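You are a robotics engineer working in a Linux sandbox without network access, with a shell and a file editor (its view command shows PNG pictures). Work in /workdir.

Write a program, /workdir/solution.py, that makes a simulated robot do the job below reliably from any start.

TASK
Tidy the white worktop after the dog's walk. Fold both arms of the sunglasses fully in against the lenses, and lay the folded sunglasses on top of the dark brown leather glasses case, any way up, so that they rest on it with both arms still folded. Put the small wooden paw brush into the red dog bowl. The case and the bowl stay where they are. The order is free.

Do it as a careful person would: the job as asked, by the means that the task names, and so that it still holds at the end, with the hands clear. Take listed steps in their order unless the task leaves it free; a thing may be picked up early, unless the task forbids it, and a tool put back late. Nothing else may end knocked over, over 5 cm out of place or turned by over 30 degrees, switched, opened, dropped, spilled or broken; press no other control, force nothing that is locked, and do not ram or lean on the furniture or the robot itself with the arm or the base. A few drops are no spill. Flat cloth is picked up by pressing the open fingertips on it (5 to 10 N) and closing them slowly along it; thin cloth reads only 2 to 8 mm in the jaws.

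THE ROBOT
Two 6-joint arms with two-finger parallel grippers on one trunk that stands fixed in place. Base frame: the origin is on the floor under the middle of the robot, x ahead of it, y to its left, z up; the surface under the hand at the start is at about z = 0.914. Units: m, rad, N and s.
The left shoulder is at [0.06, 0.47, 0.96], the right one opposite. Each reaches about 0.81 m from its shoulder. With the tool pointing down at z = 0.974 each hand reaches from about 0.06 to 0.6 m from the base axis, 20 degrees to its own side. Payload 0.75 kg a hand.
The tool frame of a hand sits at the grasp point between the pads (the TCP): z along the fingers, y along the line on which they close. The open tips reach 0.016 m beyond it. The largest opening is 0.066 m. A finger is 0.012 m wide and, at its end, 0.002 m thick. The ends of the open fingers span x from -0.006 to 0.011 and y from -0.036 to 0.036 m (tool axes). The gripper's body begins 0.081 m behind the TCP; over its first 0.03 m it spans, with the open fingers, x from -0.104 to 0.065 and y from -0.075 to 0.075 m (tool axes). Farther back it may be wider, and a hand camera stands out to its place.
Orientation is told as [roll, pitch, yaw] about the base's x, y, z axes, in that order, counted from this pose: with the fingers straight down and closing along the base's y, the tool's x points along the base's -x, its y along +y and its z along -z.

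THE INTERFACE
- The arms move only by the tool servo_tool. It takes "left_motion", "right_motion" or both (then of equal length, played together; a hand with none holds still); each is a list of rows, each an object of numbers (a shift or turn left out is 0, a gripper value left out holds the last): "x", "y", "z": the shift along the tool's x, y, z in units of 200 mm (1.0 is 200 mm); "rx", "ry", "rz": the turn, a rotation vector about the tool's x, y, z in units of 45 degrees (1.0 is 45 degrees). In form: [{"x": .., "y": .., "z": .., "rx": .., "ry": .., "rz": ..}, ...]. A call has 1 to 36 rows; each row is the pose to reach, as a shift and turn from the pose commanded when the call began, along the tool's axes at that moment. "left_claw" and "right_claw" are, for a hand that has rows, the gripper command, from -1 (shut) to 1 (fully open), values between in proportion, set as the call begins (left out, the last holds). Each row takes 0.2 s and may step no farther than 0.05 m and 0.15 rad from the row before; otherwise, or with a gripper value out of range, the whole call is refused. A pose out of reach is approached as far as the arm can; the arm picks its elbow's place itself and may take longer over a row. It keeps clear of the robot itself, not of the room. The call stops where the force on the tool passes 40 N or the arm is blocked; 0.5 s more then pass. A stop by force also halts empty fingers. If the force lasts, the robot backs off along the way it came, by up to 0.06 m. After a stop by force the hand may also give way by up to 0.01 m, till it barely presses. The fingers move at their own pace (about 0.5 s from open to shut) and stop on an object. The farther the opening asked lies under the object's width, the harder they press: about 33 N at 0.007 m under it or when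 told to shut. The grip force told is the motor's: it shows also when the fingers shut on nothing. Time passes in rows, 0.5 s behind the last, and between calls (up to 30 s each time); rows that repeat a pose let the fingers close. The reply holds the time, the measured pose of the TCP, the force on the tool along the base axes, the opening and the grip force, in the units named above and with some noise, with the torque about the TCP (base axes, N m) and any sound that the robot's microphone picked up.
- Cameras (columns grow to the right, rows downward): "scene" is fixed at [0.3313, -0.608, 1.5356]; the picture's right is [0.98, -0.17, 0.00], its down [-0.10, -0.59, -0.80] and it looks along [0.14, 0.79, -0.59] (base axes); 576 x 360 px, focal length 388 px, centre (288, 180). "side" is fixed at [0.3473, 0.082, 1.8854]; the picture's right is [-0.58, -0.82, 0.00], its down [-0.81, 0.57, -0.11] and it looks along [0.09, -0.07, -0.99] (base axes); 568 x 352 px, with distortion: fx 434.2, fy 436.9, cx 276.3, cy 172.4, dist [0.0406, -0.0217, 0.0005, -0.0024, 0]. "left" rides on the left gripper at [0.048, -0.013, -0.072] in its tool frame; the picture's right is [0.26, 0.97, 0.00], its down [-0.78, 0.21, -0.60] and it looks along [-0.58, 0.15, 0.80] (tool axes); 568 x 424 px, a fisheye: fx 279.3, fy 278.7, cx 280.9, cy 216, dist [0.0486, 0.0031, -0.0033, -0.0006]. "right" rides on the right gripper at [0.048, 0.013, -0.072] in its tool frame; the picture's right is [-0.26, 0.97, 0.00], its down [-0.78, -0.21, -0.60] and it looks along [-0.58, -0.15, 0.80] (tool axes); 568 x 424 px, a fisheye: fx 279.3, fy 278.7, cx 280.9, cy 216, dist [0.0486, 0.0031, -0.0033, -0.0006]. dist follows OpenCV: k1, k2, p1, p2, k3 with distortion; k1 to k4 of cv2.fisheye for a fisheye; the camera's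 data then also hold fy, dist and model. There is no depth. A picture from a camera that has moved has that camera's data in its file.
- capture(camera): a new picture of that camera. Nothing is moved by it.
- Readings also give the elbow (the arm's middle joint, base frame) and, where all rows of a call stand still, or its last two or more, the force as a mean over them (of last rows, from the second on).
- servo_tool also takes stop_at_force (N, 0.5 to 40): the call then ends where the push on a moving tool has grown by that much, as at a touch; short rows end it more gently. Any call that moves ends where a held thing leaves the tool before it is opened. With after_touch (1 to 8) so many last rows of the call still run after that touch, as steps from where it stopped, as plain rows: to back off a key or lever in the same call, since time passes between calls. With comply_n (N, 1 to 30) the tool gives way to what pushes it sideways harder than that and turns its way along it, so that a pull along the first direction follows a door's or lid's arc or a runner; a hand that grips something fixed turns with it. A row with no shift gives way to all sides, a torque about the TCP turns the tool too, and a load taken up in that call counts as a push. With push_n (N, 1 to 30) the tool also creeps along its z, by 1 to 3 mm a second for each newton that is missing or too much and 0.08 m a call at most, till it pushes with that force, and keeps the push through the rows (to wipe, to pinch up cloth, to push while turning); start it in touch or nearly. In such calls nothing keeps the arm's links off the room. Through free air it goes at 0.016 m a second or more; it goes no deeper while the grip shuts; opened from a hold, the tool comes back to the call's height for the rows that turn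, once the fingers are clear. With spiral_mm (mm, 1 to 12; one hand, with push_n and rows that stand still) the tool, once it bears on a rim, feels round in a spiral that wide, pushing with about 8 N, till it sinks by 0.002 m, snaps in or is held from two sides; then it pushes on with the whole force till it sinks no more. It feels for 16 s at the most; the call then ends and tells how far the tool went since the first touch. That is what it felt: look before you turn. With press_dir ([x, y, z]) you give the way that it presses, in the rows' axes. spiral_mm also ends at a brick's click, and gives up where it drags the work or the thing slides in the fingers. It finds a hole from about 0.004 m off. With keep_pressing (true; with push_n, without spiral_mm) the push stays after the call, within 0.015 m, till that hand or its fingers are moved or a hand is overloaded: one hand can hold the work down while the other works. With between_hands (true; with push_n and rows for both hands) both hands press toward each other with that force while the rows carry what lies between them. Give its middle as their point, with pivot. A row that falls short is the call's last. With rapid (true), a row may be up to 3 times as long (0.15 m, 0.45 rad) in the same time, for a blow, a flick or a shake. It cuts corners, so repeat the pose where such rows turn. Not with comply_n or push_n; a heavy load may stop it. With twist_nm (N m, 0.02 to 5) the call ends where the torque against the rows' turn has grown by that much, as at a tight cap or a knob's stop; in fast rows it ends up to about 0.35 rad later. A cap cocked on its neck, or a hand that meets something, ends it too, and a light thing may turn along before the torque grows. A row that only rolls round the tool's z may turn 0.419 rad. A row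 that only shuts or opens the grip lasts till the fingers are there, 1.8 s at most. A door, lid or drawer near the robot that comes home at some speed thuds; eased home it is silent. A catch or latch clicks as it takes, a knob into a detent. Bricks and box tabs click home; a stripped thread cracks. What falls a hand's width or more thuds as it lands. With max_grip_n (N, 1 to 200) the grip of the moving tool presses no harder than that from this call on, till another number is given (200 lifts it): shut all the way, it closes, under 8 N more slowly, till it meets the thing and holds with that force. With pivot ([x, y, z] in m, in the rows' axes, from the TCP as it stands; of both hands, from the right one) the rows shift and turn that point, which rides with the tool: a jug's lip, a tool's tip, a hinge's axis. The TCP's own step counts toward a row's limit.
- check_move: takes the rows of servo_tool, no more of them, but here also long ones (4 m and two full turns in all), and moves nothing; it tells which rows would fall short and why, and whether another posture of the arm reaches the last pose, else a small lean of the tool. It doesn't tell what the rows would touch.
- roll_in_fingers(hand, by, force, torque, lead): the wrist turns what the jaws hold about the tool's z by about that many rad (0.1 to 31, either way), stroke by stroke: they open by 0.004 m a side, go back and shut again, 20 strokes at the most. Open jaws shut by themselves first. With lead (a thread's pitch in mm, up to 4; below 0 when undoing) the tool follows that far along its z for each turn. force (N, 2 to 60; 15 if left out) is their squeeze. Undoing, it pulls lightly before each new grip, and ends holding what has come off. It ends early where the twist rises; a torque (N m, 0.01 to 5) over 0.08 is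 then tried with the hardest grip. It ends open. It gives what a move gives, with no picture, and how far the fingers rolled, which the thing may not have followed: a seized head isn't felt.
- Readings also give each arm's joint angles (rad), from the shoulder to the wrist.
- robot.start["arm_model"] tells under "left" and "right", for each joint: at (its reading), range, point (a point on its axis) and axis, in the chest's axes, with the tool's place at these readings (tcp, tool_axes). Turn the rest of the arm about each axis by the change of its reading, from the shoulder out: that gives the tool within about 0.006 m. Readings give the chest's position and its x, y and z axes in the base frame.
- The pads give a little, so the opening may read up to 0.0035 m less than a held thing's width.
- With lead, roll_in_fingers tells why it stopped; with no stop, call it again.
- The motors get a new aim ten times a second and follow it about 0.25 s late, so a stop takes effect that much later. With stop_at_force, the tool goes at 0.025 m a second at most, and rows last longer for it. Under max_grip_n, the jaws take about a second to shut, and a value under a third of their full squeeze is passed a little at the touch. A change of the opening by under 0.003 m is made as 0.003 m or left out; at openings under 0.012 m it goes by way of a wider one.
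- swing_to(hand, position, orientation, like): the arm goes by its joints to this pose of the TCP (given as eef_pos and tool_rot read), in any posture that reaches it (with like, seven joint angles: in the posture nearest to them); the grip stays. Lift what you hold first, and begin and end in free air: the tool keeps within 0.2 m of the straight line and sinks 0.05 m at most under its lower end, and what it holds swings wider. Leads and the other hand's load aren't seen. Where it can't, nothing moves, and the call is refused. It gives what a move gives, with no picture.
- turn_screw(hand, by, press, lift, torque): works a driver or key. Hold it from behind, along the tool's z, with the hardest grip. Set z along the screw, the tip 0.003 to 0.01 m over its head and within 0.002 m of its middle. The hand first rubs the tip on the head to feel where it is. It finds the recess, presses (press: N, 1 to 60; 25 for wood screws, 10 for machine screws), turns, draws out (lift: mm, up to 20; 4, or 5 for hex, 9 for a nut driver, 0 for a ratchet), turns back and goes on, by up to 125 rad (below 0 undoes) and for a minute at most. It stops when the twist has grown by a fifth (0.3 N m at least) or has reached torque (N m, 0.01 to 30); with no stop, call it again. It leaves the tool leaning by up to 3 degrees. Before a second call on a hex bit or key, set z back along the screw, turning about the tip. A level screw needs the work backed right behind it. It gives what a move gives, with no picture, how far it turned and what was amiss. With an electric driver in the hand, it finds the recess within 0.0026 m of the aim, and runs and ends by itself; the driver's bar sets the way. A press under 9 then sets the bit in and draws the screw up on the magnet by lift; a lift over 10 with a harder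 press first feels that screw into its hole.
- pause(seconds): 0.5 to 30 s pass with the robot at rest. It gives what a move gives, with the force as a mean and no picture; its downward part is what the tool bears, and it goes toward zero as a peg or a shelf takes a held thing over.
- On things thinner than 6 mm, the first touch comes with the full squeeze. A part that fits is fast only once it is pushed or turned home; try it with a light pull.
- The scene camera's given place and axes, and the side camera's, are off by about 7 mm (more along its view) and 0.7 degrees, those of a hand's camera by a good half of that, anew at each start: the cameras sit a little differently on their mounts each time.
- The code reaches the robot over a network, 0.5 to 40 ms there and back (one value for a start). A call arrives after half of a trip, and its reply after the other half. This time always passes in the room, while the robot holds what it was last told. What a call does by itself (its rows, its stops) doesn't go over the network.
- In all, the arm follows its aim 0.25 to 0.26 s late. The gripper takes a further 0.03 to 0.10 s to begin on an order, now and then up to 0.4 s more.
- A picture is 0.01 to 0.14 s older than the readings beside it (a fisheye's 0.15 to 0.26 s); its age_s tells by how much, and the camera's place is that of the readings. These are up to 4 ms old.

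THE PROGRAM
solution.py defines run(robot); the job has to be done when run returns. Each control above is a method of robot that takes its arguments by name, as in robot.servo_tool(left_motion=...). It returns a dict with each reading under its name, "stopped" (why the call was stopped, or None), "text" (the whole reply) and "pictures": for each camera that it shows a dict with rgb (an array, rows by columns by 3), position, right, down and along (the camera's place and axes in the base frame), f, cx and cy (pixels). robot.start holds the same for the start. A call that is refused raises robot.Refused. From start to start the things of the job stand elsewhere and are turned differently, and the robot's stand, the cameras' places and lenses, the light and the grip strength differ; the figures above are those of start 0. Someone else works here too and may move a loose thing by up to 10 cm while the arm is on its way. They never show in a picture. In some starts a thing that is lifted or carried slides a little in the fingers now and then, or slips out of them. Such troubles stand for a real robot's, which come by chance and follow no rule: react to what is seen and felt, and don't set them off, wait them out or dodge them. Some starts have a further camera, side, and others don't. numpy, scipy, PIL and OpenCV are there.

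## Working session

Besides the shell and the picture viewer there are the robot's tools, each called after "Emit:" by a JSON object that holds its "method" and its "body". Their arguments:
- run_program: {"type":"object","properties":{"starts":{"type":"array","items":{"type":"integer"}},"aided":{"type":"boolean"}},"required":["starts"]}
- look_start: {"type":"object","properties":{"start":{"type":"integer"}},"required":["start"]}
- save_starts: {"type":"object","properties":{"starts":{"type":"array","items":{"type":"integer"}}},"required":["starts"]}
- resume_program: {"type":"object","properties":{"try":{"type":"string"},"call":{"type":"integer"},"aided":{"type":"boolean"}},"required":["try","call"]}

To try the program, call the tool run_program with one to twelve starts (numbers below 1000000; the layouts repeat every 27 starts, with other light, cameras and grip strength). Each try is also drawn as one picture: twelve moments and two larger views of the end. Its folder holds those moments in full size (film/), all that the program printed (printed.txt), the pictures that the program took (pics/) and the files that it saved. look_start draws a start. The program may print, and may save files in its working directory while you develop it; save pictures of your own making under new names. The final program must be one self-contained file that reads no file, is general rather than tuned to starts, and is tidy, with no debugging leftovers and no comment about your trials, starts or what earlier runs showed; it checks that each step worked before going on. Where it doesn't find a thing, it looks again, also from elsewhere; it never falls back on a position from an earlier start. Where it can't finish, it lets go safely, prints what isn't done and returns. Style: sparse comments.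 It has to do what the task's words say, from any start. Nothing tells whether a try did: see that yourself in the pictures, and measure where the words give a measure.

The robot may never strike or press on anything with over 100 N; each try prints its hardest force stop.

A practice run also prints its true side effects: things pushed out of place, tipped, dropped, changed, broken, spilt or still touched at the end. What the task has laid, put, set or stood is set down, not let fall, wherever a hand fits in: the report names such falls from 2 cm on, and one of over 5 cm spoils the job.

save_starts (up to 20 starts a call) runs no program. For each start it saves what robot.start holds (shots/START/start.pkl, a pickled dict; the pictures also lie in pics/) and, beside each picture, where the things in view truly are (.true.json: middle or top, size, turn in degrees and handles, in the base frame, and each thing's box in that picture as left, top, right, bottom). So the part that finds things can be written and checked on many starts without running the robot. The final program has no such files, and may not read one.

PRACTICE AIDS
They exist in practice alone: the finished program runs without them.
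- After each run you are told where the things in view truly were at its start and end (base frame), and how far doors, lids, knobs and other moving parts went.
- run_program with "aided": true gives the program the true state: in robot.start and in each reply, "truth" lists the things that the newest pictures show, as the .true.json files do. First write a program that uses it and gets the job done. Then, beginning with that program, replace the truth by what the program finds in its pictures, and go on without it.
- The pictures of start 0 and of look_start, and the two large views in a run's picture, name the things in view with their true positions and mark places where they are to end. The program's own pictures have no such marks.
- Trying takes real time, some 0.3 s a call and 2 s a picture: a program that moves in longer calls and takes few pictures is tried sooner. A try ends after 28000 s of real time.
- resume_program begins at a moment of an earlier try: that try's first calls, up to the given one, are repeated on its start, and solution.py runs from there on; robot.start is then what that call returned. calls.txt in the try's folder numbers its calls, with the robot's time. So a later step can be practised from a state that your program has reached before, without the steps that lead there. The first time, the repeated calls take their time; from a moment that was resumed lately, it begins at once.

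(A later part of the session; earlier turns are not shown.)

View /workdir/dev/a.png

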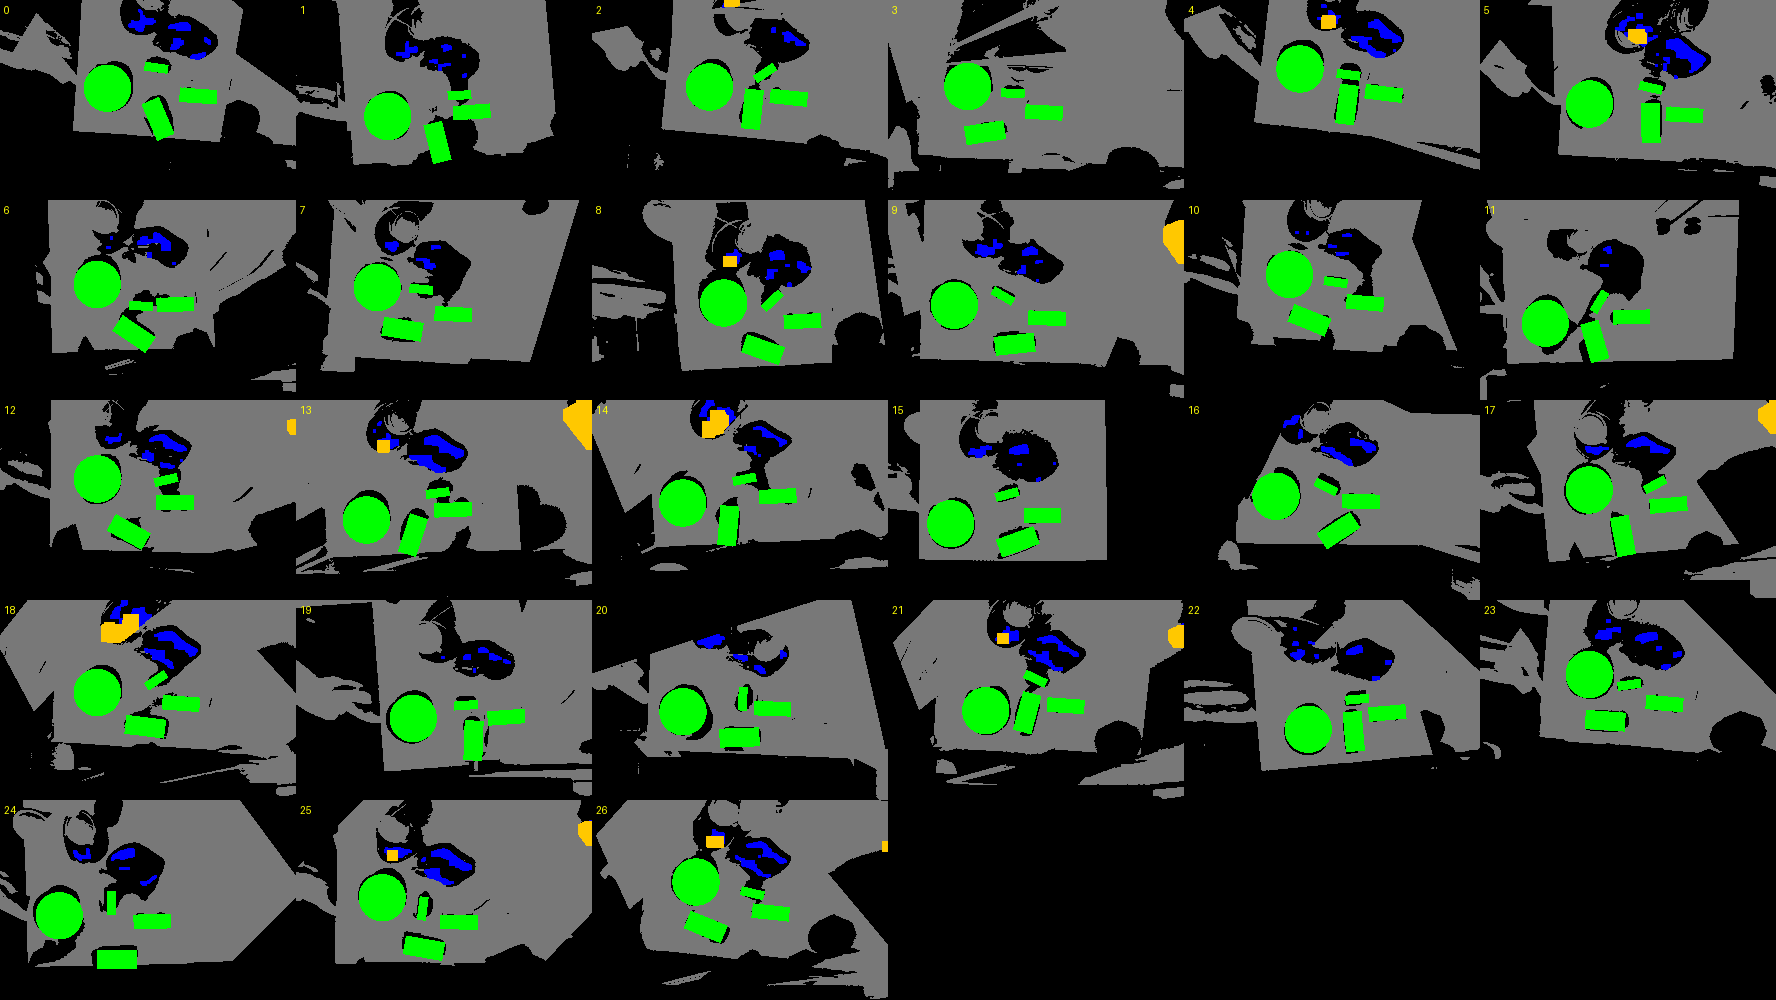

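```bash
cd /workdir && ls && wc -l src/*.py && cat src/1_base.py src/2_picture.py
```

```text
dev
pics
runs
shots
solution.py
src
start0
  118 src/1_base.py
  115 src/2_picture.py
  340 src/3_things.py
  232 src/4_arm.py
  149 src/5_world.py
  153 src/6_job.py
 1107 total
"""Fold the sunglasses, lay them on their case and put the paw brush into the dog bowl."""
import copy
import itertools

import cv2
import numpy as np
from scipy.spatial.transform import Rotation

TABLE = 0.914
UP = np.array([0.0, 0.0, 1.0])
DOWN_TOOL = np.diag([-1.0, 1.0, -1.0])
OPENING = 0.066
TIP = np.array([0.003, 0.0, 0.0165])

# A finger in tool axes, y counted from its pad: the edges that the hand camera sees, and its root.
FINGER_EDGE = np.array([[18.3, 22.5, -34.4], [7.9, 0.3, 17.0], [-1.9, 0.0, 16.3], [-26.6, 6.7, -52.4]]) / 1000
FINGER_BLADE = np.vstack([FINGER_EDGE, [[0.019, 0.0045, -0.038], [-0.03, 0.007, -0.058]]])
FINGER_ROOT = np.array([[x, y, z] for x in (-20, 19) for y, z in
                        ((4.5, -36), (27, -37), (32, -46), (29, -57), (26, -75), (4, -75))]) / 1000

# Balls (x, y, z, radius) that cover a finger, and the gripper's body with some room to spare.
FINGER_BALLS = np.array([[x, y, z, radius] for xs, y, z, radius in (
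    ((0, 6), 2, 15, 2), ((-1, 6.5), 2.5, 11, 2.5), ((-2.5, 7), 3, 6, 3), ((-4, 7), 4.5, -2, 4.5), ((-6, 7), 8, -14, 7),
    ((-9, 8), 12, -30, 10), ((-12, 5), 17, -52, 15)) for x in xs]) / 1000
BODY_BALLS = np.array([[0, -50, -105, 42], [0, 0, -105, 42], [0, 50, -105, 42], [46, -13, -86, 30], [46, 13, -86, 30],
                       [-75, 0, -110, 42], [-80, 0, -140, 45], [0, 0, -150, 50], [0, 0, -200, 50]]) / 1000

CELL = 0.004
GRID = np.stack(np.meshgrid(np.arange(0.1, 0.9, CELL), np.arange(-0.56, 0.62, CELL), indexing="ij"), -1)


class Setback(Exception):
    """A step did not work and has to be taken up afresh."""


def unit(v):
    return v / (np.linalg.norm(v, axis=-1, keepdims=True) + 1e-12)


def ramp(value, start, end):
    return np.clip((value - start) / (end - start), 0, None)


def turn(vector):
    return Rotation.from_rotvec(vector).as_matrix()


def turn_of(matrix):
    return Rotation.from_matrix(matrix).as_rotvec()


def about(axis, angle):
    angle = np.asarray(angle, float)
    i, j = (axis + 1) % 3, (axis + 2) % 3
    m = np.zeros(angle.shape + (3, 3))
    m[..., axis, axis] = 1
    m[..., i, i] = m[..., j, j] = np.cos(angle)
    m[..., j, i] = np.sin(angle)
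    m[..., i, j] = -np.sin(angle)
    return m


def apply(matrix, vector):
    return (matrix @ np.asarray(vector)[..., None])[..., 0]


def along_segments(corners, shares):
    """Points at the given shares of each segment of a polyline, and the directions there."""
    points = [a + np.outer(t, b - a) for a, b, t in zip(corners, corners[1:], shares)]
    ways = [np.tile(unit(b - a), (len(t), 1)) for a, b, t in zip(corners, corners[1:], shares)]
    return np.vstack(points), np.vstack(ways)


def evenly(n):
    return (np.arange(n) + 0.5) / n


def silhouette(cloud, eye, n=48):
    """Points and directions round the outline of a convex body as seen from the eye."""
    sight = unit(cloud.mean(0) - eye)
    across = unit(np.cross([0.3, 1.0, 0.1], sight))
    rel = cloud - eye
    flat = np.c_[rel @ across, rel @ np.cross(sight, across)] / np.maximum(rel @ sight, 1e-3)[:, None]
    first = cv2.convexHull(flat.astype(np.float32), returnPoints=False)[:, 0]
    second = np.roll(first, -1)
    length = np.linalg.norm(flat[second] - flat[first], axis=1)
    run = np.r_[0, np.cumsum(length)]
    at = evenly(n) * run[-1]
    k = np.searchsorted(run, at) - 1
    step = cloud[second[k]] - cloud[first[k]]
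    return cloud[first[k]] + step * ((at - run[k]) / length[k])[:, None], unit(step)


def box_distance(points, low, high):
    gap = np.maximum(np.asarray(low) - points, points - np.asarray(high))
    return np.linalg.norm(np.maximum(gap, 0), axis=-1) + np.minimum(gap.max(-1), 0)


def polyline_distance(points, corners):
    rel, ways = points[..., None, :] - corners[:-1], np.diff(corners, axis=0)
    shares = np.clip((rel * ways).sum(-1) / (ways * ways).sum(-1), 0, 1)
    return np.linalg.norm(rel - shares[..., None] * ways, axis=-1).min(-1)


def combinations(*values):
    return np.array(list(itertools.product(*values))).T


def crowding(clearance, room):
    return np.where(clearance > -0.002, 2 * ramp(clearance, room, 0) ** 2, np.inf)


def finger_balls(width):
    finger = FINGER_BALLS + [0, width / 2, 0, 0]
    return np.vstack([finger, finger * [1, -1, 1, 1]])


BALL = unit(np.array([corner for corner in itertools.product((-1, 0, 1), repeat=3) if any(corner)]))


def sample(image, pixels):
    pixels = np.asarray(pixels, np.float32)
    flat = pixels.reshape(len(pixels), -1, 2)
    out = cv2.remap(image, flat[..., 0], flat[..., 1], cv2.INTER_LINEAR)
    return out.reshape(pixels.shape[:-1])


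class Picture:
    """A picture, its camera and the colour cues that tell the things from the worktop."""

    def __init__(self, data):
        self.rgb = np.asarray(data["rgb"])
        self.p = np.array(data["position"], float)
        u, _, v = np.linalg.svd(np.array([data["right"], data["down"], data["along"]], float).T)
        self.R = u @ v
        self.focal = np.array([data["f"], data.get("fy", data["f"])])
        self.centre = np.array([data["cx"], data["cy"]])
        self.fisheye = data.get("model") == "fisheye"
        self.dist = np.r_[np.array(data.get("dist", []), float), np.zeros(5)][:5]
        rows, columns = np.indices(self.rgb.shape[:2])
        self.free = np.zeros(rows.shape, np.float32)
        self.free[3:-3, 3:-3] = 1
        if self.fisheye:
            self.free[np.hypot(columns - self.centre[0], rows - self.centre[1]) > 1.125 * self.focal[0]] = 0
        self.cues = self.colour_cues()

    def colour_cues(self):
        rgb = cv2.GaussianBlur(self.rgb.astype(np.float32), (0, 0), 0.7)
        area = GRID[50:150:2, 30:250:2]
        pixels = self.project(np.dstack([area, np.full(area.shape[:2], TABLE)]))
        colours = np.dstack([sample(c, pixels) for c in cv2.split(rgb)])[sample(self.free, pixels) > 0.99]
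        if len(colours) < 100:
            colours = rgb[::4, ::4].reshape(-1, 3)
        grey = colours.min(1)
        low, high = np.percentile(grey, [80, 96])
        white = np.maximum(np.median(colours[(grey >= low) & (grey <= high)], 0), 10)
        r, g, b = cv2.split(rgb / white)
        light = (r + g + b) / 3
        dark = 1 - np.sqrt(np.minimum(np.maximum(r, light), 0.9) / 0.9)
        warmth = (r - b) / (light + 0.1)
        return {
            "light": light,
            "colour": (np.maximum(np.maximum(r, g), b) - np.minimum(np.minimum(r, g), b)) / (light + 0.3),
            "dark": dark,
            "brown": np.minimum(0.5 * dark + 2 * np.minimum(warmth, 0.22), 2.5 * dark) * np.clip(3.5 - 5 * warmth, 0, 1),
            "tan": np.clip(2.2 * np.minimum(g - b, 2 * (r - g) + 0.1) / (light + 0.3), 0, 1),
            "red": np.clip(2 * (r - 1.4 * np.maximum(g, b)) / (r + 0.3), 0, 1),
            "wire": 1 - np.sqrt(np.minimum((g + b) / 2, 1.2)),
            "gold": np.sqrt(np.minimum((r + g) / 2, 1.0)),
        }

    def project(self, points):
        x, y, z = np.moveaxis((np.asarray(points) - self.p) @ self.R, -1, 0)
        if self.fisheye:
            radius = np.hypot(x, y) + 1e-12
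            angle = np.minimum(np.arctan2(radius, z), 1.5)
            scale = angle * np.polyval(np.r_[self.dist[3::-1], 1], angle ** 2) / radius
            return np.stack([x * scale, y * scale], -1) * self.focal + self.centre
        z = np.maximum(z, np.hypot(x, y) / 1.3 + 1e-9)
        x, y = x / z, y / z
        k1, k2, p1, p2, k3 = self.dist
        r2 = x * x + y * y
        scale = np.polyval([k3, k2, k1, 1], r2)
        return np.stack([x * scale + 2 * p1 * x * y + p2 * (r2 + 2 * x * x),
                         y * scale + 2 * p2 * x * y + p1 * (r2 + 2 * y * y)], -1) * self.focal + self.centre

    def hide(self, cloud):
        if (unit(cloud - self.p) @ self.R[:, 2]).max() < 0.4:
            return
        outline = self.project(silhouette(cloud, self.p, 96)[0]).round().astype(np.int32)
        cv2.fillPoly(self.free, [outline], 0)
        cv2.polylines(self.free, [outline], True, 0, 9)

    def shows(self, pixels):
        return sample(self.free, pixels) > 0.99

    def from_above(self, cue, height):
        pixels = self.project(np.dstack([GRID, np.full(GRID.shape[:2], TABLE + height)]))
        return sample(self.cues[cue], pixels), self.shows(pixels)

    def normals(self, points, ways):
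        pixels = self.project(points)
        way = unit(self.project(points + 1e-4 * ways) - pixels)
        return pixels, way[:, ::-1] * [1, -1]

    def seek(self, cue, pixels, normals, reach, widths=None):
        """Offset and strength of the best edge (with widths: thin line) along each normal."""
        steps = np.arange(-reach - 7, reach + 7.1, 0.5)
        line = pixels[:, None] + steps[None, :, None] * normals[:, None]
        aside = (normals[:, ::-1] * [-1, 1])[:, None]
        cut = sum(sample(self.cues[cue], line + k * aside) for k in (-1, 0, 1)) / 3
        i = np.arange(14, len(steps) - 14)
        rows = np.arange(len(pixels))[:, None]
        if widths is None:
            answer = (cut[:, i - 2] + cut[:, i - 3] - cut[:, i + 2] - cut[:, i + 3]) / 2
        else:
            k = np.clip(np.round(widths + 3), 3, 14).astype(int)[:, None]
            middle = (cut[rows, i - k // 3] + cut[:, i] + cut[rows, i + k // 3]) / 3
            one, other = cut[rows, i - k], cut[rows, i + k]
            answer = middle - (one + other) / 2 - 0.3 * abs(one - other)
        best = np.argmax(answer * (1 - 0.3 * (steps[i] / reach) ** 2), 1).clip(1, len(i) - 2)
        before, peak, after = (answer[rows[:, 0], best + k] for k in (-1, 0, 1))
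        offset = steps[i][best] + 0.25 * np.clip((before - after) / np.minimum(before + after - 2 * peak, -1e-6), -2, 2)
        return offset, peak * (self.shows(pixels) & self.shows(pixels + offset[:, None] * normals))

    def slopes(self, points, normals, motions):
        """How far each point moves along its normal in the picture for each of the motions."""
        moved = self.project(points + 1e-5 * motions) - self.project(points)
        return (moved * normals).sum(-1).T / 1e-5


def rigid_motions(arms):
    return np.array([np.broadcast_to(e, arms.shape) for e in np.eye(3)] + [np.cross(e, arms) for e in np.eye(3)])
```

```bash
cd /workdir && cat src/3_things.py
```

```text
class Pose:
    """Where a thing lies, how far its hinges are turned, and how well a picture bears that out."""

    def __init__(self, p, R, folds=()):
        self.p, self.R, self.folds = np.array(p, float), np.array(R, float), np.array(folds, float)
        self.seen = self.support = self.contrast = self.wires = 0.0
        self.noise = None

    def outer(self, points):
        return np.asarray(points) @ self.R.T + self.p

    def inner(self, points):
        return (points - self.p) @ self.R

    def __matmul__(self, other):
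        return Pose(self.p + apply(self.R, other.p), self.R @ other.R, other.folds)

    def __getitem__(self, index):
        return Pose(self.p[index], self.R[index], self.folds)

    def inverted(self):
        back = self.R.swapaxes(-1, -2)
        return Pose(-apply(back, self.p), back)

    def moved(self, step):
        return Pose(self.p + step[:3], turn(step[3:]) @ self.R, self.folds)

    def shifted(self, shift):
        return Pose(self.p + shift, self.R, self.folds)

    def step_to(self, other):
        return np.r_[other.p - self.p, turn_of(other.R @ self.R.T)]

    @property
    def yaw(self):
        return np.arctan2(self.R[1, 0], self.R[0, 0])

    @property
    def good(self):
        return self.seen > 0.4 and self.support > 0.9 - 0.25 * self.seen and self.contrast > 0.55

    @property
    def score(self):
        return (self.support + self.contrast + self.wires) * min(1.0, 0.4 + self.seen)


class Thing:
    """A convex thing of one colour that is found by its outline."""

    name = cue = cloud = low = high = None
    level, size, roughness, yaw_noise = 0.3, 0.08, 0.0007, 0.005
    viewing_distance = 0.1
    rests = ((np.eye(3), 0.0),)
    yaws = np.radians(np.arange(0, 180, 15))

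    def __init__(self):
        self.pose = self.sighting = None
        self.missed = False
        self.leeway = 0.15
        self.hull = np.array(list(itertools.product(*np.linspace(self.low, self.high, 4).T)))

    def nudge(self, step):
        if self.pose is not None:
            self.pose = self.pose.moved(step)

    def nearest_rest(self, pose):
        return max(self.rests, key=lambda rest: rest[0][2] @ pose.R[2])

    def at_rest(self, pose):
        """The nearest pose in which the thing lies flat on the worktop."""
        rest, height = self.nearest_rest(pose)
        return Pose(np.r_[pose.p[:2], TABLE + height], about(2, Pose(pose.p, pose.R @ rest.T).yaw) @ rest, pose.folds)

    def distance(self, points):
        return box_distance(self.pose.inner(points), self.low, self.high)

    def footprint(self, x, y):
        return np.maximum(abs(x) - self.high[0], abs(y) - self.high[1])

    def outline(self, eye):
        return silhouette(self.cloud, eye)

    def matches(self, picture, pose, reach):
        """Slopes, offsets and validity of the outline's matches in the picture."""
        points, ways = self.outline(pose.inner(picture.p))
        points = pose.outer(points)
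        pixels, normals = picture.normals(points, ways @ pose.R.T)
        offset, strength = picture.seek(self.cue, pixels, normals, reach)
        shown = picture.shows(pixels)
        scale = picture.focal[0] / np.linalg.norm(points - picture.p, axis=1)
        pose.seen = shown.mean()
        if shown.any():
            pose.support = ((strength > 0.08) & (abs(offset) < 1.2 + self.roughness * scale))[shown].mean()
            aside = normals * np.maximum(0.007 * scale, 3)[:, None]
            inside, outside = (sample(picture.cues[self.cue], pixels + k * aside) > self.level for k in (-0.7, 1.3))
            pose.contrast = inside[shown].mean() - (outside & picture.shows(pixels + 1.3 * aside))[shown].mean()
        slopes = picture.slopes(points, normals, rigid_motions(points - pose.p))
        return np.pad(slopes, ((0, 0), (0, len(pose.folds)))), offset, strength > 0.1

    def fit(self, picture, guess, slack=0.015, tilt=0.05, matches=None):
        matches = matches or self.matches
        pose = Pose(guess.p, guess.R, guess.folds)
        prior = np.r_[0.03, 0.03, 0.003 + 0.15 * tilt, tilt, tilt, 0.3, np.full(len(pose.folds), 0.1)] ** -2.0
        first = np.clip(slack * picture.focal[0] / np.linalg.norm(pose.p - picture.p), 3, 30)
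        for reach in np.r_[np.geomspace(first, 3, 6), 3, 3].round():
            slopes, offset, valid = matches(picture, pose, reach)
            if valid.sum() < 6:
                pose.support = 0.0
                return pose
            weighted = slopes * (valid / (1 + (2.5 * offset / reach) ** 2) ** 2)[:, None]
            normal = weighted.T @ slopes
            gone = np.r_[pose.p - guess.p, turn_of(pose.R @ guess.R.T), pose.folds - guess.folds]
            stiff = prior * (reach / 3) ** 2
            step = np.linalg.solve(normal + np.diag(stiff), weighted.T @ offset - stiff * gone)
            pose.p, pose.R, pose.folds = pose.p + step[:3], turn(step[3:6]) @ pose.R, pose.folds + step[6:]
        hinges = np.linalg.inv(normal[6:, 6:] + np.diag(prior[6:]))
        information = normal[:6, :6] - normal[:6, 6:] @ hinges @ normal[6:, :6]
        sight = np.r_[pose.p - picture.p, 0, 0, 0]
        pixel = np.linalg.norm(sight) / picture.focal[0]
        pose.noise = (np.linalg.inv(information + 0.1 * np.diag(prior[:6]))
                      + np.outer(sight, sight) * (0.005 + 0.5 * pixel / self.size) ** 2
                      + np.diag(np.r_[np.full(3, 0.6 * self.roughness + 0.4 * pixel), 0.015, 0.015, self.yaw_noise] ** 2))
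        return pose

    def guesses(self, middle, yaw):
        for rest, height in self.rests:
            R = about(2, yaw) @ rest
            aside = R @ (np.add(self.low, self.high) / 2)
            yield Pose(np.r_[middle - aside[:2], TABLE + height], R)

    def search(self, picture):
        """Fits at the places where the view from above looks most like the thing, the best first."""
        cue, shown = picture.from_above(self.cue, self.cloud[:, 2].mean())
        layers = np.dstack([shown & (cue > self.level), shown]).astype(np.float32)
        n = int((np.hypot(*self.high[:2]) + 0.02) / CELL)
        x, y = np.mgrid[-n:n + 1, -n:n + 1] * CELL
        scores = []
        for yaw in self.yaws:
            gap = self.footprint(x * np.cos(yaw) + y * np.sin(yaw), y * np.cos(yaw) - x * np.sin(yaw))
            inside, ring = (cv2.filter2D(layers, -1, np.float32(m / m.sum()), borderType=cv2.BORDER_CONSTANT)
                            for m in (gap < -0.002, (gap > 0.005) & (gap < 0.02)))
            scores.append(inside[..., 0] / (0.8 * inside[..., 1] + 0.2) - ring[..., 0] / (ring[..., 1] + 0.01))
        best, which = np.max(scores, 0), np.argmax(scores, 0)
        found = []
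        for _ in range(3):
            cell = np.unravel_index(best.argmax(), best.shape)
            if best[cell] < 0.35:
                break
            found += [self.fit(picture, guess) for guess in self.guesses(GRID[cell], self.yaws[which[cell]])]
            best[np.linalg.norm(GRID - GRID[cell], axis=-1) < 0.04] = 0
        return sorted((pose for pose in found if pose.good), key=lambda pose: -pose.score)


LEANS = np.arange(-0.15, 0.95, 0.15)
ROUND = np.linspace(0, 2 * np.pi, 24, endpoint=False)


def lean_cost(lean):
    return (lean / 0.9) ** 4 + 0.3 * lean ** 2


def kept_above(poses, level):
    """The tool poses, raised where a corner of an open fingertip would be under the level."""
    corners = TIP + combinations((-0.005, 0.005), (-OPENING / 2, OPENING / 2), (0,)).T
    lowest = poses.p[:, 2] + (poses.R[:, 2] @ corners.T).min(1)
    return poses.shifted(np.outer(np.maximum(level - lowest, 0), UP))


class Case(Thing):
    name, cue, level = "glasses case", "brown", 0.35
    low, high = (-0.08, -0.038, 0.0), (0.08, 0.038, 0.033)
    top = np.array([-0.008, 0.0, 0.032])
    rests = ((np.eye(3), 0.0), (about(2, np.pi), 0.0))
    cloud = np.array([[x, width * np.cos(a), 16.5 + height * np.sign(np.sin(a)) * (1 - abs(np.cos(a)) ** 4.2)]
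                      for x, width, height in ((-78.8, 36.5, 13.8), (-45, 37.8, 16.1), (-10, 38, 15.5), (25, 37.2, 13.4),
                                               (55, 35, 9.7), (73, 30.6, 5.3), (81.7, 21.9, 0.5))
                      for a in ROUND]) / 1000


class Brush(Thing):
    name, cue, size = "paw brush", "tan", 0.04
    low, high = (-0.0475, -0.018, 0.0), (0.0475, 0.018, 0.034)
    middle, release, held_widths = np.array([0.0, 0.0, 0.023]), 0.052, (0.012, 0.05)
    rests = ((np.eye(3), 0.0), (about(0, np.pi), 0.034), (about(0, np.pi / 2), 0.018), (about(0, -np.pi / 2), 0.018))
    cloud = np.array([[34.4 * np.sign(np.cos(a)) + radius * np.cos(a), 5.3 * np.sign(np.sin(a)) + radius * np.sin(a), z]
                      for z, radius in ((13.7, 8), (15.1, 11.2), (18.3, 12.6), (30.8, 12.6), (32.9, 11.7), (33.8, 9.6))
                      for a in ROUND + np.pi / 24]) / 1000

    def grasps(self, pose):
        """Tool poses that take the block across its length, and what speaks against each."""
        flip, lean, roll, skew, shift = combinations((0, np.pi), LEANS, *np.outer((0.26, 0.3, 0.026), (-1, -0.5, 0, 0.5, 1)))
        R = pose.R @ self.nearest_rest(pose)[0].T @ about(2, flip + skew) @ about(0, roll) @ about(1, -lean) @ DOWN_TOOL
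        p = pose.outer(self.middle + np.outer(shift, [1, 0, 0])) + apply(R, 0.009 * UP - TIP)
        cost = lean_cost(lean) + (roll / 0.3) ** 2 + (skew / 0.35) ** 2 + (shift / 0.035) ** 2
        return kept_above(Pose(p, R), TABLE + 0.006), cost


class Bowl(Thing):
    name, cue, roughness, yaw_noise = "dog bowl", "red", 0.002, 10.0
    low, high = (-0.095, -0.095, 0.0), (0.095, 0.095, 0.056)
    floor, viewing_distance = 0.01, 0.16
    yaws = (0.0,)
    cloud = np.array([[radius * np.cos(a), radius * np.sin(a), z] for radius, z in ((91.5, 8.1), (75.1, 54.0))
                      for a in np.r_[ROUND, ROUND + np.pi / 24]]) / 1000

    def footprint(self, x, y):
        return np.hypot(x, y) - 0.088

    def distance(self, points):
        rel = points - self.pose.p
        radius, z = np.hypot(rel[..., 0], rel[..., 1]), rel[..., 2]
        depth = np.clip(self.high[2] - z, 0, None)
        wall = 0.93 * (abs(radius - 0.073) - 0.003 - 0.37 * depth)
        above = z - self.high[2]
        return np.minimum(np.where(above > 0, np.hypot(np.maximum(wall, 0), above), wall),
                          np.maximum(z - self.floor, radius - 0.08))


class Glasses(Thing):
    """Axes: x from the brow to the cheek, y along the front, z the way that the open arms point."""

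    name, cue, level = "sunglasses", "dark", 0.27
    low, high = (-0.029, -0.075, 0.0), (0.037, 0.075, 0.025)
    middle, release, held_widths = np.array([0.0, 0.0, 0.005]), OPENING, (0.05, 0.0615)
    sides = (1, -1)
    lens, radius = np.array([0.0004, 0.0395, 0.0045]), 0.0282
    hinge, hinge_axis = np.array([-0.0075, 0.073, 0.010]), unit(np.array([1.0, 0.0, -0.02]))
    arm = np.array([[-7.7, 72.8, 11], [-4.2, 72.6, 58], [-1.7, 72.1, 98], [9, 68.5, 118], [33, 63.7, 139.5]]) / 1000
    arm_shares = [evenly(n) for n in (8, 7, 4, 6)]
    arm_widths = np.repeat([0.002, 0.0035], [15, 10])
    rim = radius * np.c_[np.cos(ROUND), -np.sin(ROUND), -0.042 * np.cos(ROUND)]
    cloud = np.vstack([rim + lens, rim + lens * [1, -1, 1]])
    rim_ways = np.tile(unit(np.roll(rim, -1, 0) - np.roll(rim, 1, 0)), (2, 1))

    def footprint(self, x, y):
        return np.hypot(x, abs(y) - self.lens[1]) - self.radius

    def outline(self, eye):
        return self.cloud, self.rim_ways * np.sign(eye[2])

    def guesses(self, middle, yaw):
        return [Pose(np.r_[middle, TABLE], about(2, yaw + half), (0, 0)) for half in (0, np.pi)]

    def arm_corners(self, side, fold):
        hinge = self.hinge * [1, side, 1]
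        return (self.arm * [1, side, 1] - hinge) @ turn(side * fold * self.hinge_axis).T + hinge

    def arm_points(self, side, fold):
        return along_segments(self.arm_corners(side, fold), self.arm_shares)

    def arm_distance(self, pose, points, k):
        return polyline_distance(pose.inner(points), self.arm_corners(self.sides[k], pose.folds[k])) - 0.002

    def distance(self, points):
        front = box_distance(self.pose.inner(points), self.low, (0.029, 0.075, 0.009))
        return np.min([front] + [self.arm_distance(self.pose, points, k) for k in (0, 1)], 0)

    def grasps(self, pose):
        """Tool poses that take one lens across its rim, clear of the arms, and what speaks against each."""
        side, flip, lean, skew = combinations(self.sides, (0, np.pi), LEANS, np.arange(-0.1, 0.8, 0.17))
        upright = about(1, np.pi * (pose.R[2, 2] < 0))
        R = pose.R @ about(2, np.pi / 2 + flip - side * skew) @ upright @ about(1, -lean) @ DOWN_TOOL
        p = pose.outer(self.lens * np.c_[side * side, side, side * side]) + apply(R, 0.005 * UP - TIP)
        poses = kept_above(Pose(p, R), TABLE + 0.0005)
        balls = finger_balls(2 * self.radius)
        centres = poses.p[:, None] + balls[:, :3] @ R.swapaxes(1, 2)
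        clearance = np.min([self.arm_distance(pose, centres, k) - balls[:, 3] for k in (0, 1)], (0, 2))
        return poses, lean_cost(lean) + ((skew - 0.2) / 0.6) ** 2 + crowding(clearance, 0.007)

    def stop(self, k):
        """The angle at which the arm meets the lens, or the other arm if that is folded."""
        return np.radians(82 if self.pose.folds[1 - k] > max(1.3, self.pose.folds[k]) else 87)

    def sweep(self, k, R):
        """Poses of the tool, turned by R, in which the shut fingers push the arm round its hinge to its stop."""
        side, start = self.sides[k], self.pose.folds[k] - 0.3
        angles = np.linspace(start, self.stop(k) + 0.02, 2 + int((1.5 - start) / 0.075))
        along, out = np.moveaxis((about(0, side * angles) * [1, side, 1])[..., [2, 1]], -1, 0)
        edges = along_segments(FINGER_EDGE, [evenly(60)] * 3)[0]
        edges = (np.vstack([edges, edges * [1, -1, 1]]) - TIP) @ R.T + [0.008, 0, 0]
        touching = edges[abs(edges[:, 0]) < 0.001]
        depth = out @ touching.T
        touch = touching[depth.argmin(1)] * [0, 1, 1]
        middle = touching.mean(0) * [0, 1, 1]
        wire = self.hinge * [1, side, 1] + [0.0045, 0, 0] + 0.075 * along
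        tip = wire + [0.008, 0, 0] - middle + out * (0.001 - ((touch - middle) * out).sum(1))[:, None]
        return Pose(tip - R @ TIP, np.broadcast_to(R, (len(tip), 3, 3)))

    def seek_wire(self, picture, pose, points, ways, widths, reach):
        """A wire shows dark before the worktop and light before a lens or the case."""
        points = pose.outer(points)
        pixels, normals = picture.normals(points, ways @ pose.R.T)
        widths = widths * picture.focal[0] / np.linalg.norm(points - picture.p, axis=1)
        aside = normals * (widths / 2 + 2)[:, None]
        shaded = np.minimum(*(sample(picture.cues["dark"], pixels + k * aside) for k in (-1, 1))) > 0.33
        light, dark = (picture.seek(cue, pixels, normals, reach, widths) for cue in ("gold", "wire"))
        offset, strength = np.where(shaded, light, dark)
        return points, normals, offset, strength

    def arm_evidence(self, picture, pose, side, folds, reach=3):
        """For each fold angle, the share of the arm that shows there."""
        points, ways = (np.vstack(part) for part in zip(*(self.arm_points(side, fold) for fold in folds)))
        widths = np.tile(self.arm_widths, len(folds))
        found = self.seek_wire(picture, pose, points, ways, widths, reach)[2:]
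        offset, strength = np.reshape(found, (2, len(folds), -1))
        hit = (strength > 0.035) & (abs(offset) < reach - 0.6)
        steady = hit[:, 1:] & hit[:, :-1] & (abs(np.diff(offset)) < 0.8)
        return (steady * (1 - 0.05 * abs(offset[:, 1:]))).mean(1)

    def matches_with_arms(self, picture, pose, reach):
        parts = [self.matches(picture, pose, reach)]
        for k, side in enumerate(self.sides):
            points, normals, offset, strength = self.seek_wire(
                picture, pose, *self.arm_points(side, pose.folds[k]), self.arm_widths, reach)
            motions = np.concatenate([rigid_motions(points - pose.p), np.zeros((2,) + points.shape)])
            motions[6 + k] = np.cross(side * pose.R @ self.hinge_axis, points - pose.outer(self.hinge * [1, side, 1]))
            parts.append((picture.slopes(points, normals, motions), offset, strength > 0.04))
        return [np.concatenate(part) for part in zip(*parts)]

    def fit(self, picture, guess, slack=0.015, tilt=0.05, matches=None):
        pose = super().fit(picture, guess, slack, tilt)
        pose.arms_seen = np.zeros(2)
        if not pose.good:
            return pose
        eye = pose.inner(picture.p)
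        readable = np.linalg.norm(eye) < 0.32 and abs(unit(eye)[0]) > 0.35
        if readable:
            folds = np.radians(np.arange(-2, 91, 1.0))
            for k, side in enumerate(self.sides):
                evidence = self.arm_evidence(picture, pose, side, folds, 4)
                evidence *= 1 + 0.3 * (abs(folds - guess.folds[k]) < 0.1)
                pose.folds[k] = folds[evidence.argmax()] if evidence.max() > 0.3 else guess.folds[k]
        pose = super().fit(picture, pose, 0.003, tilt, self.matches_with_arms)
        evidence = np.array([self.arm_evidence(picture, pose, side, [fold], 2)[0]
                             for side, fold in zip(self.sides, pose.folds)])
        pose.wires, pose.arms_seen = evidence.mean(), evidence * readable
        pose.folds = np.where(pose.arms_seen > 0.3, pose.folds, guess.folds)
        return pose
```

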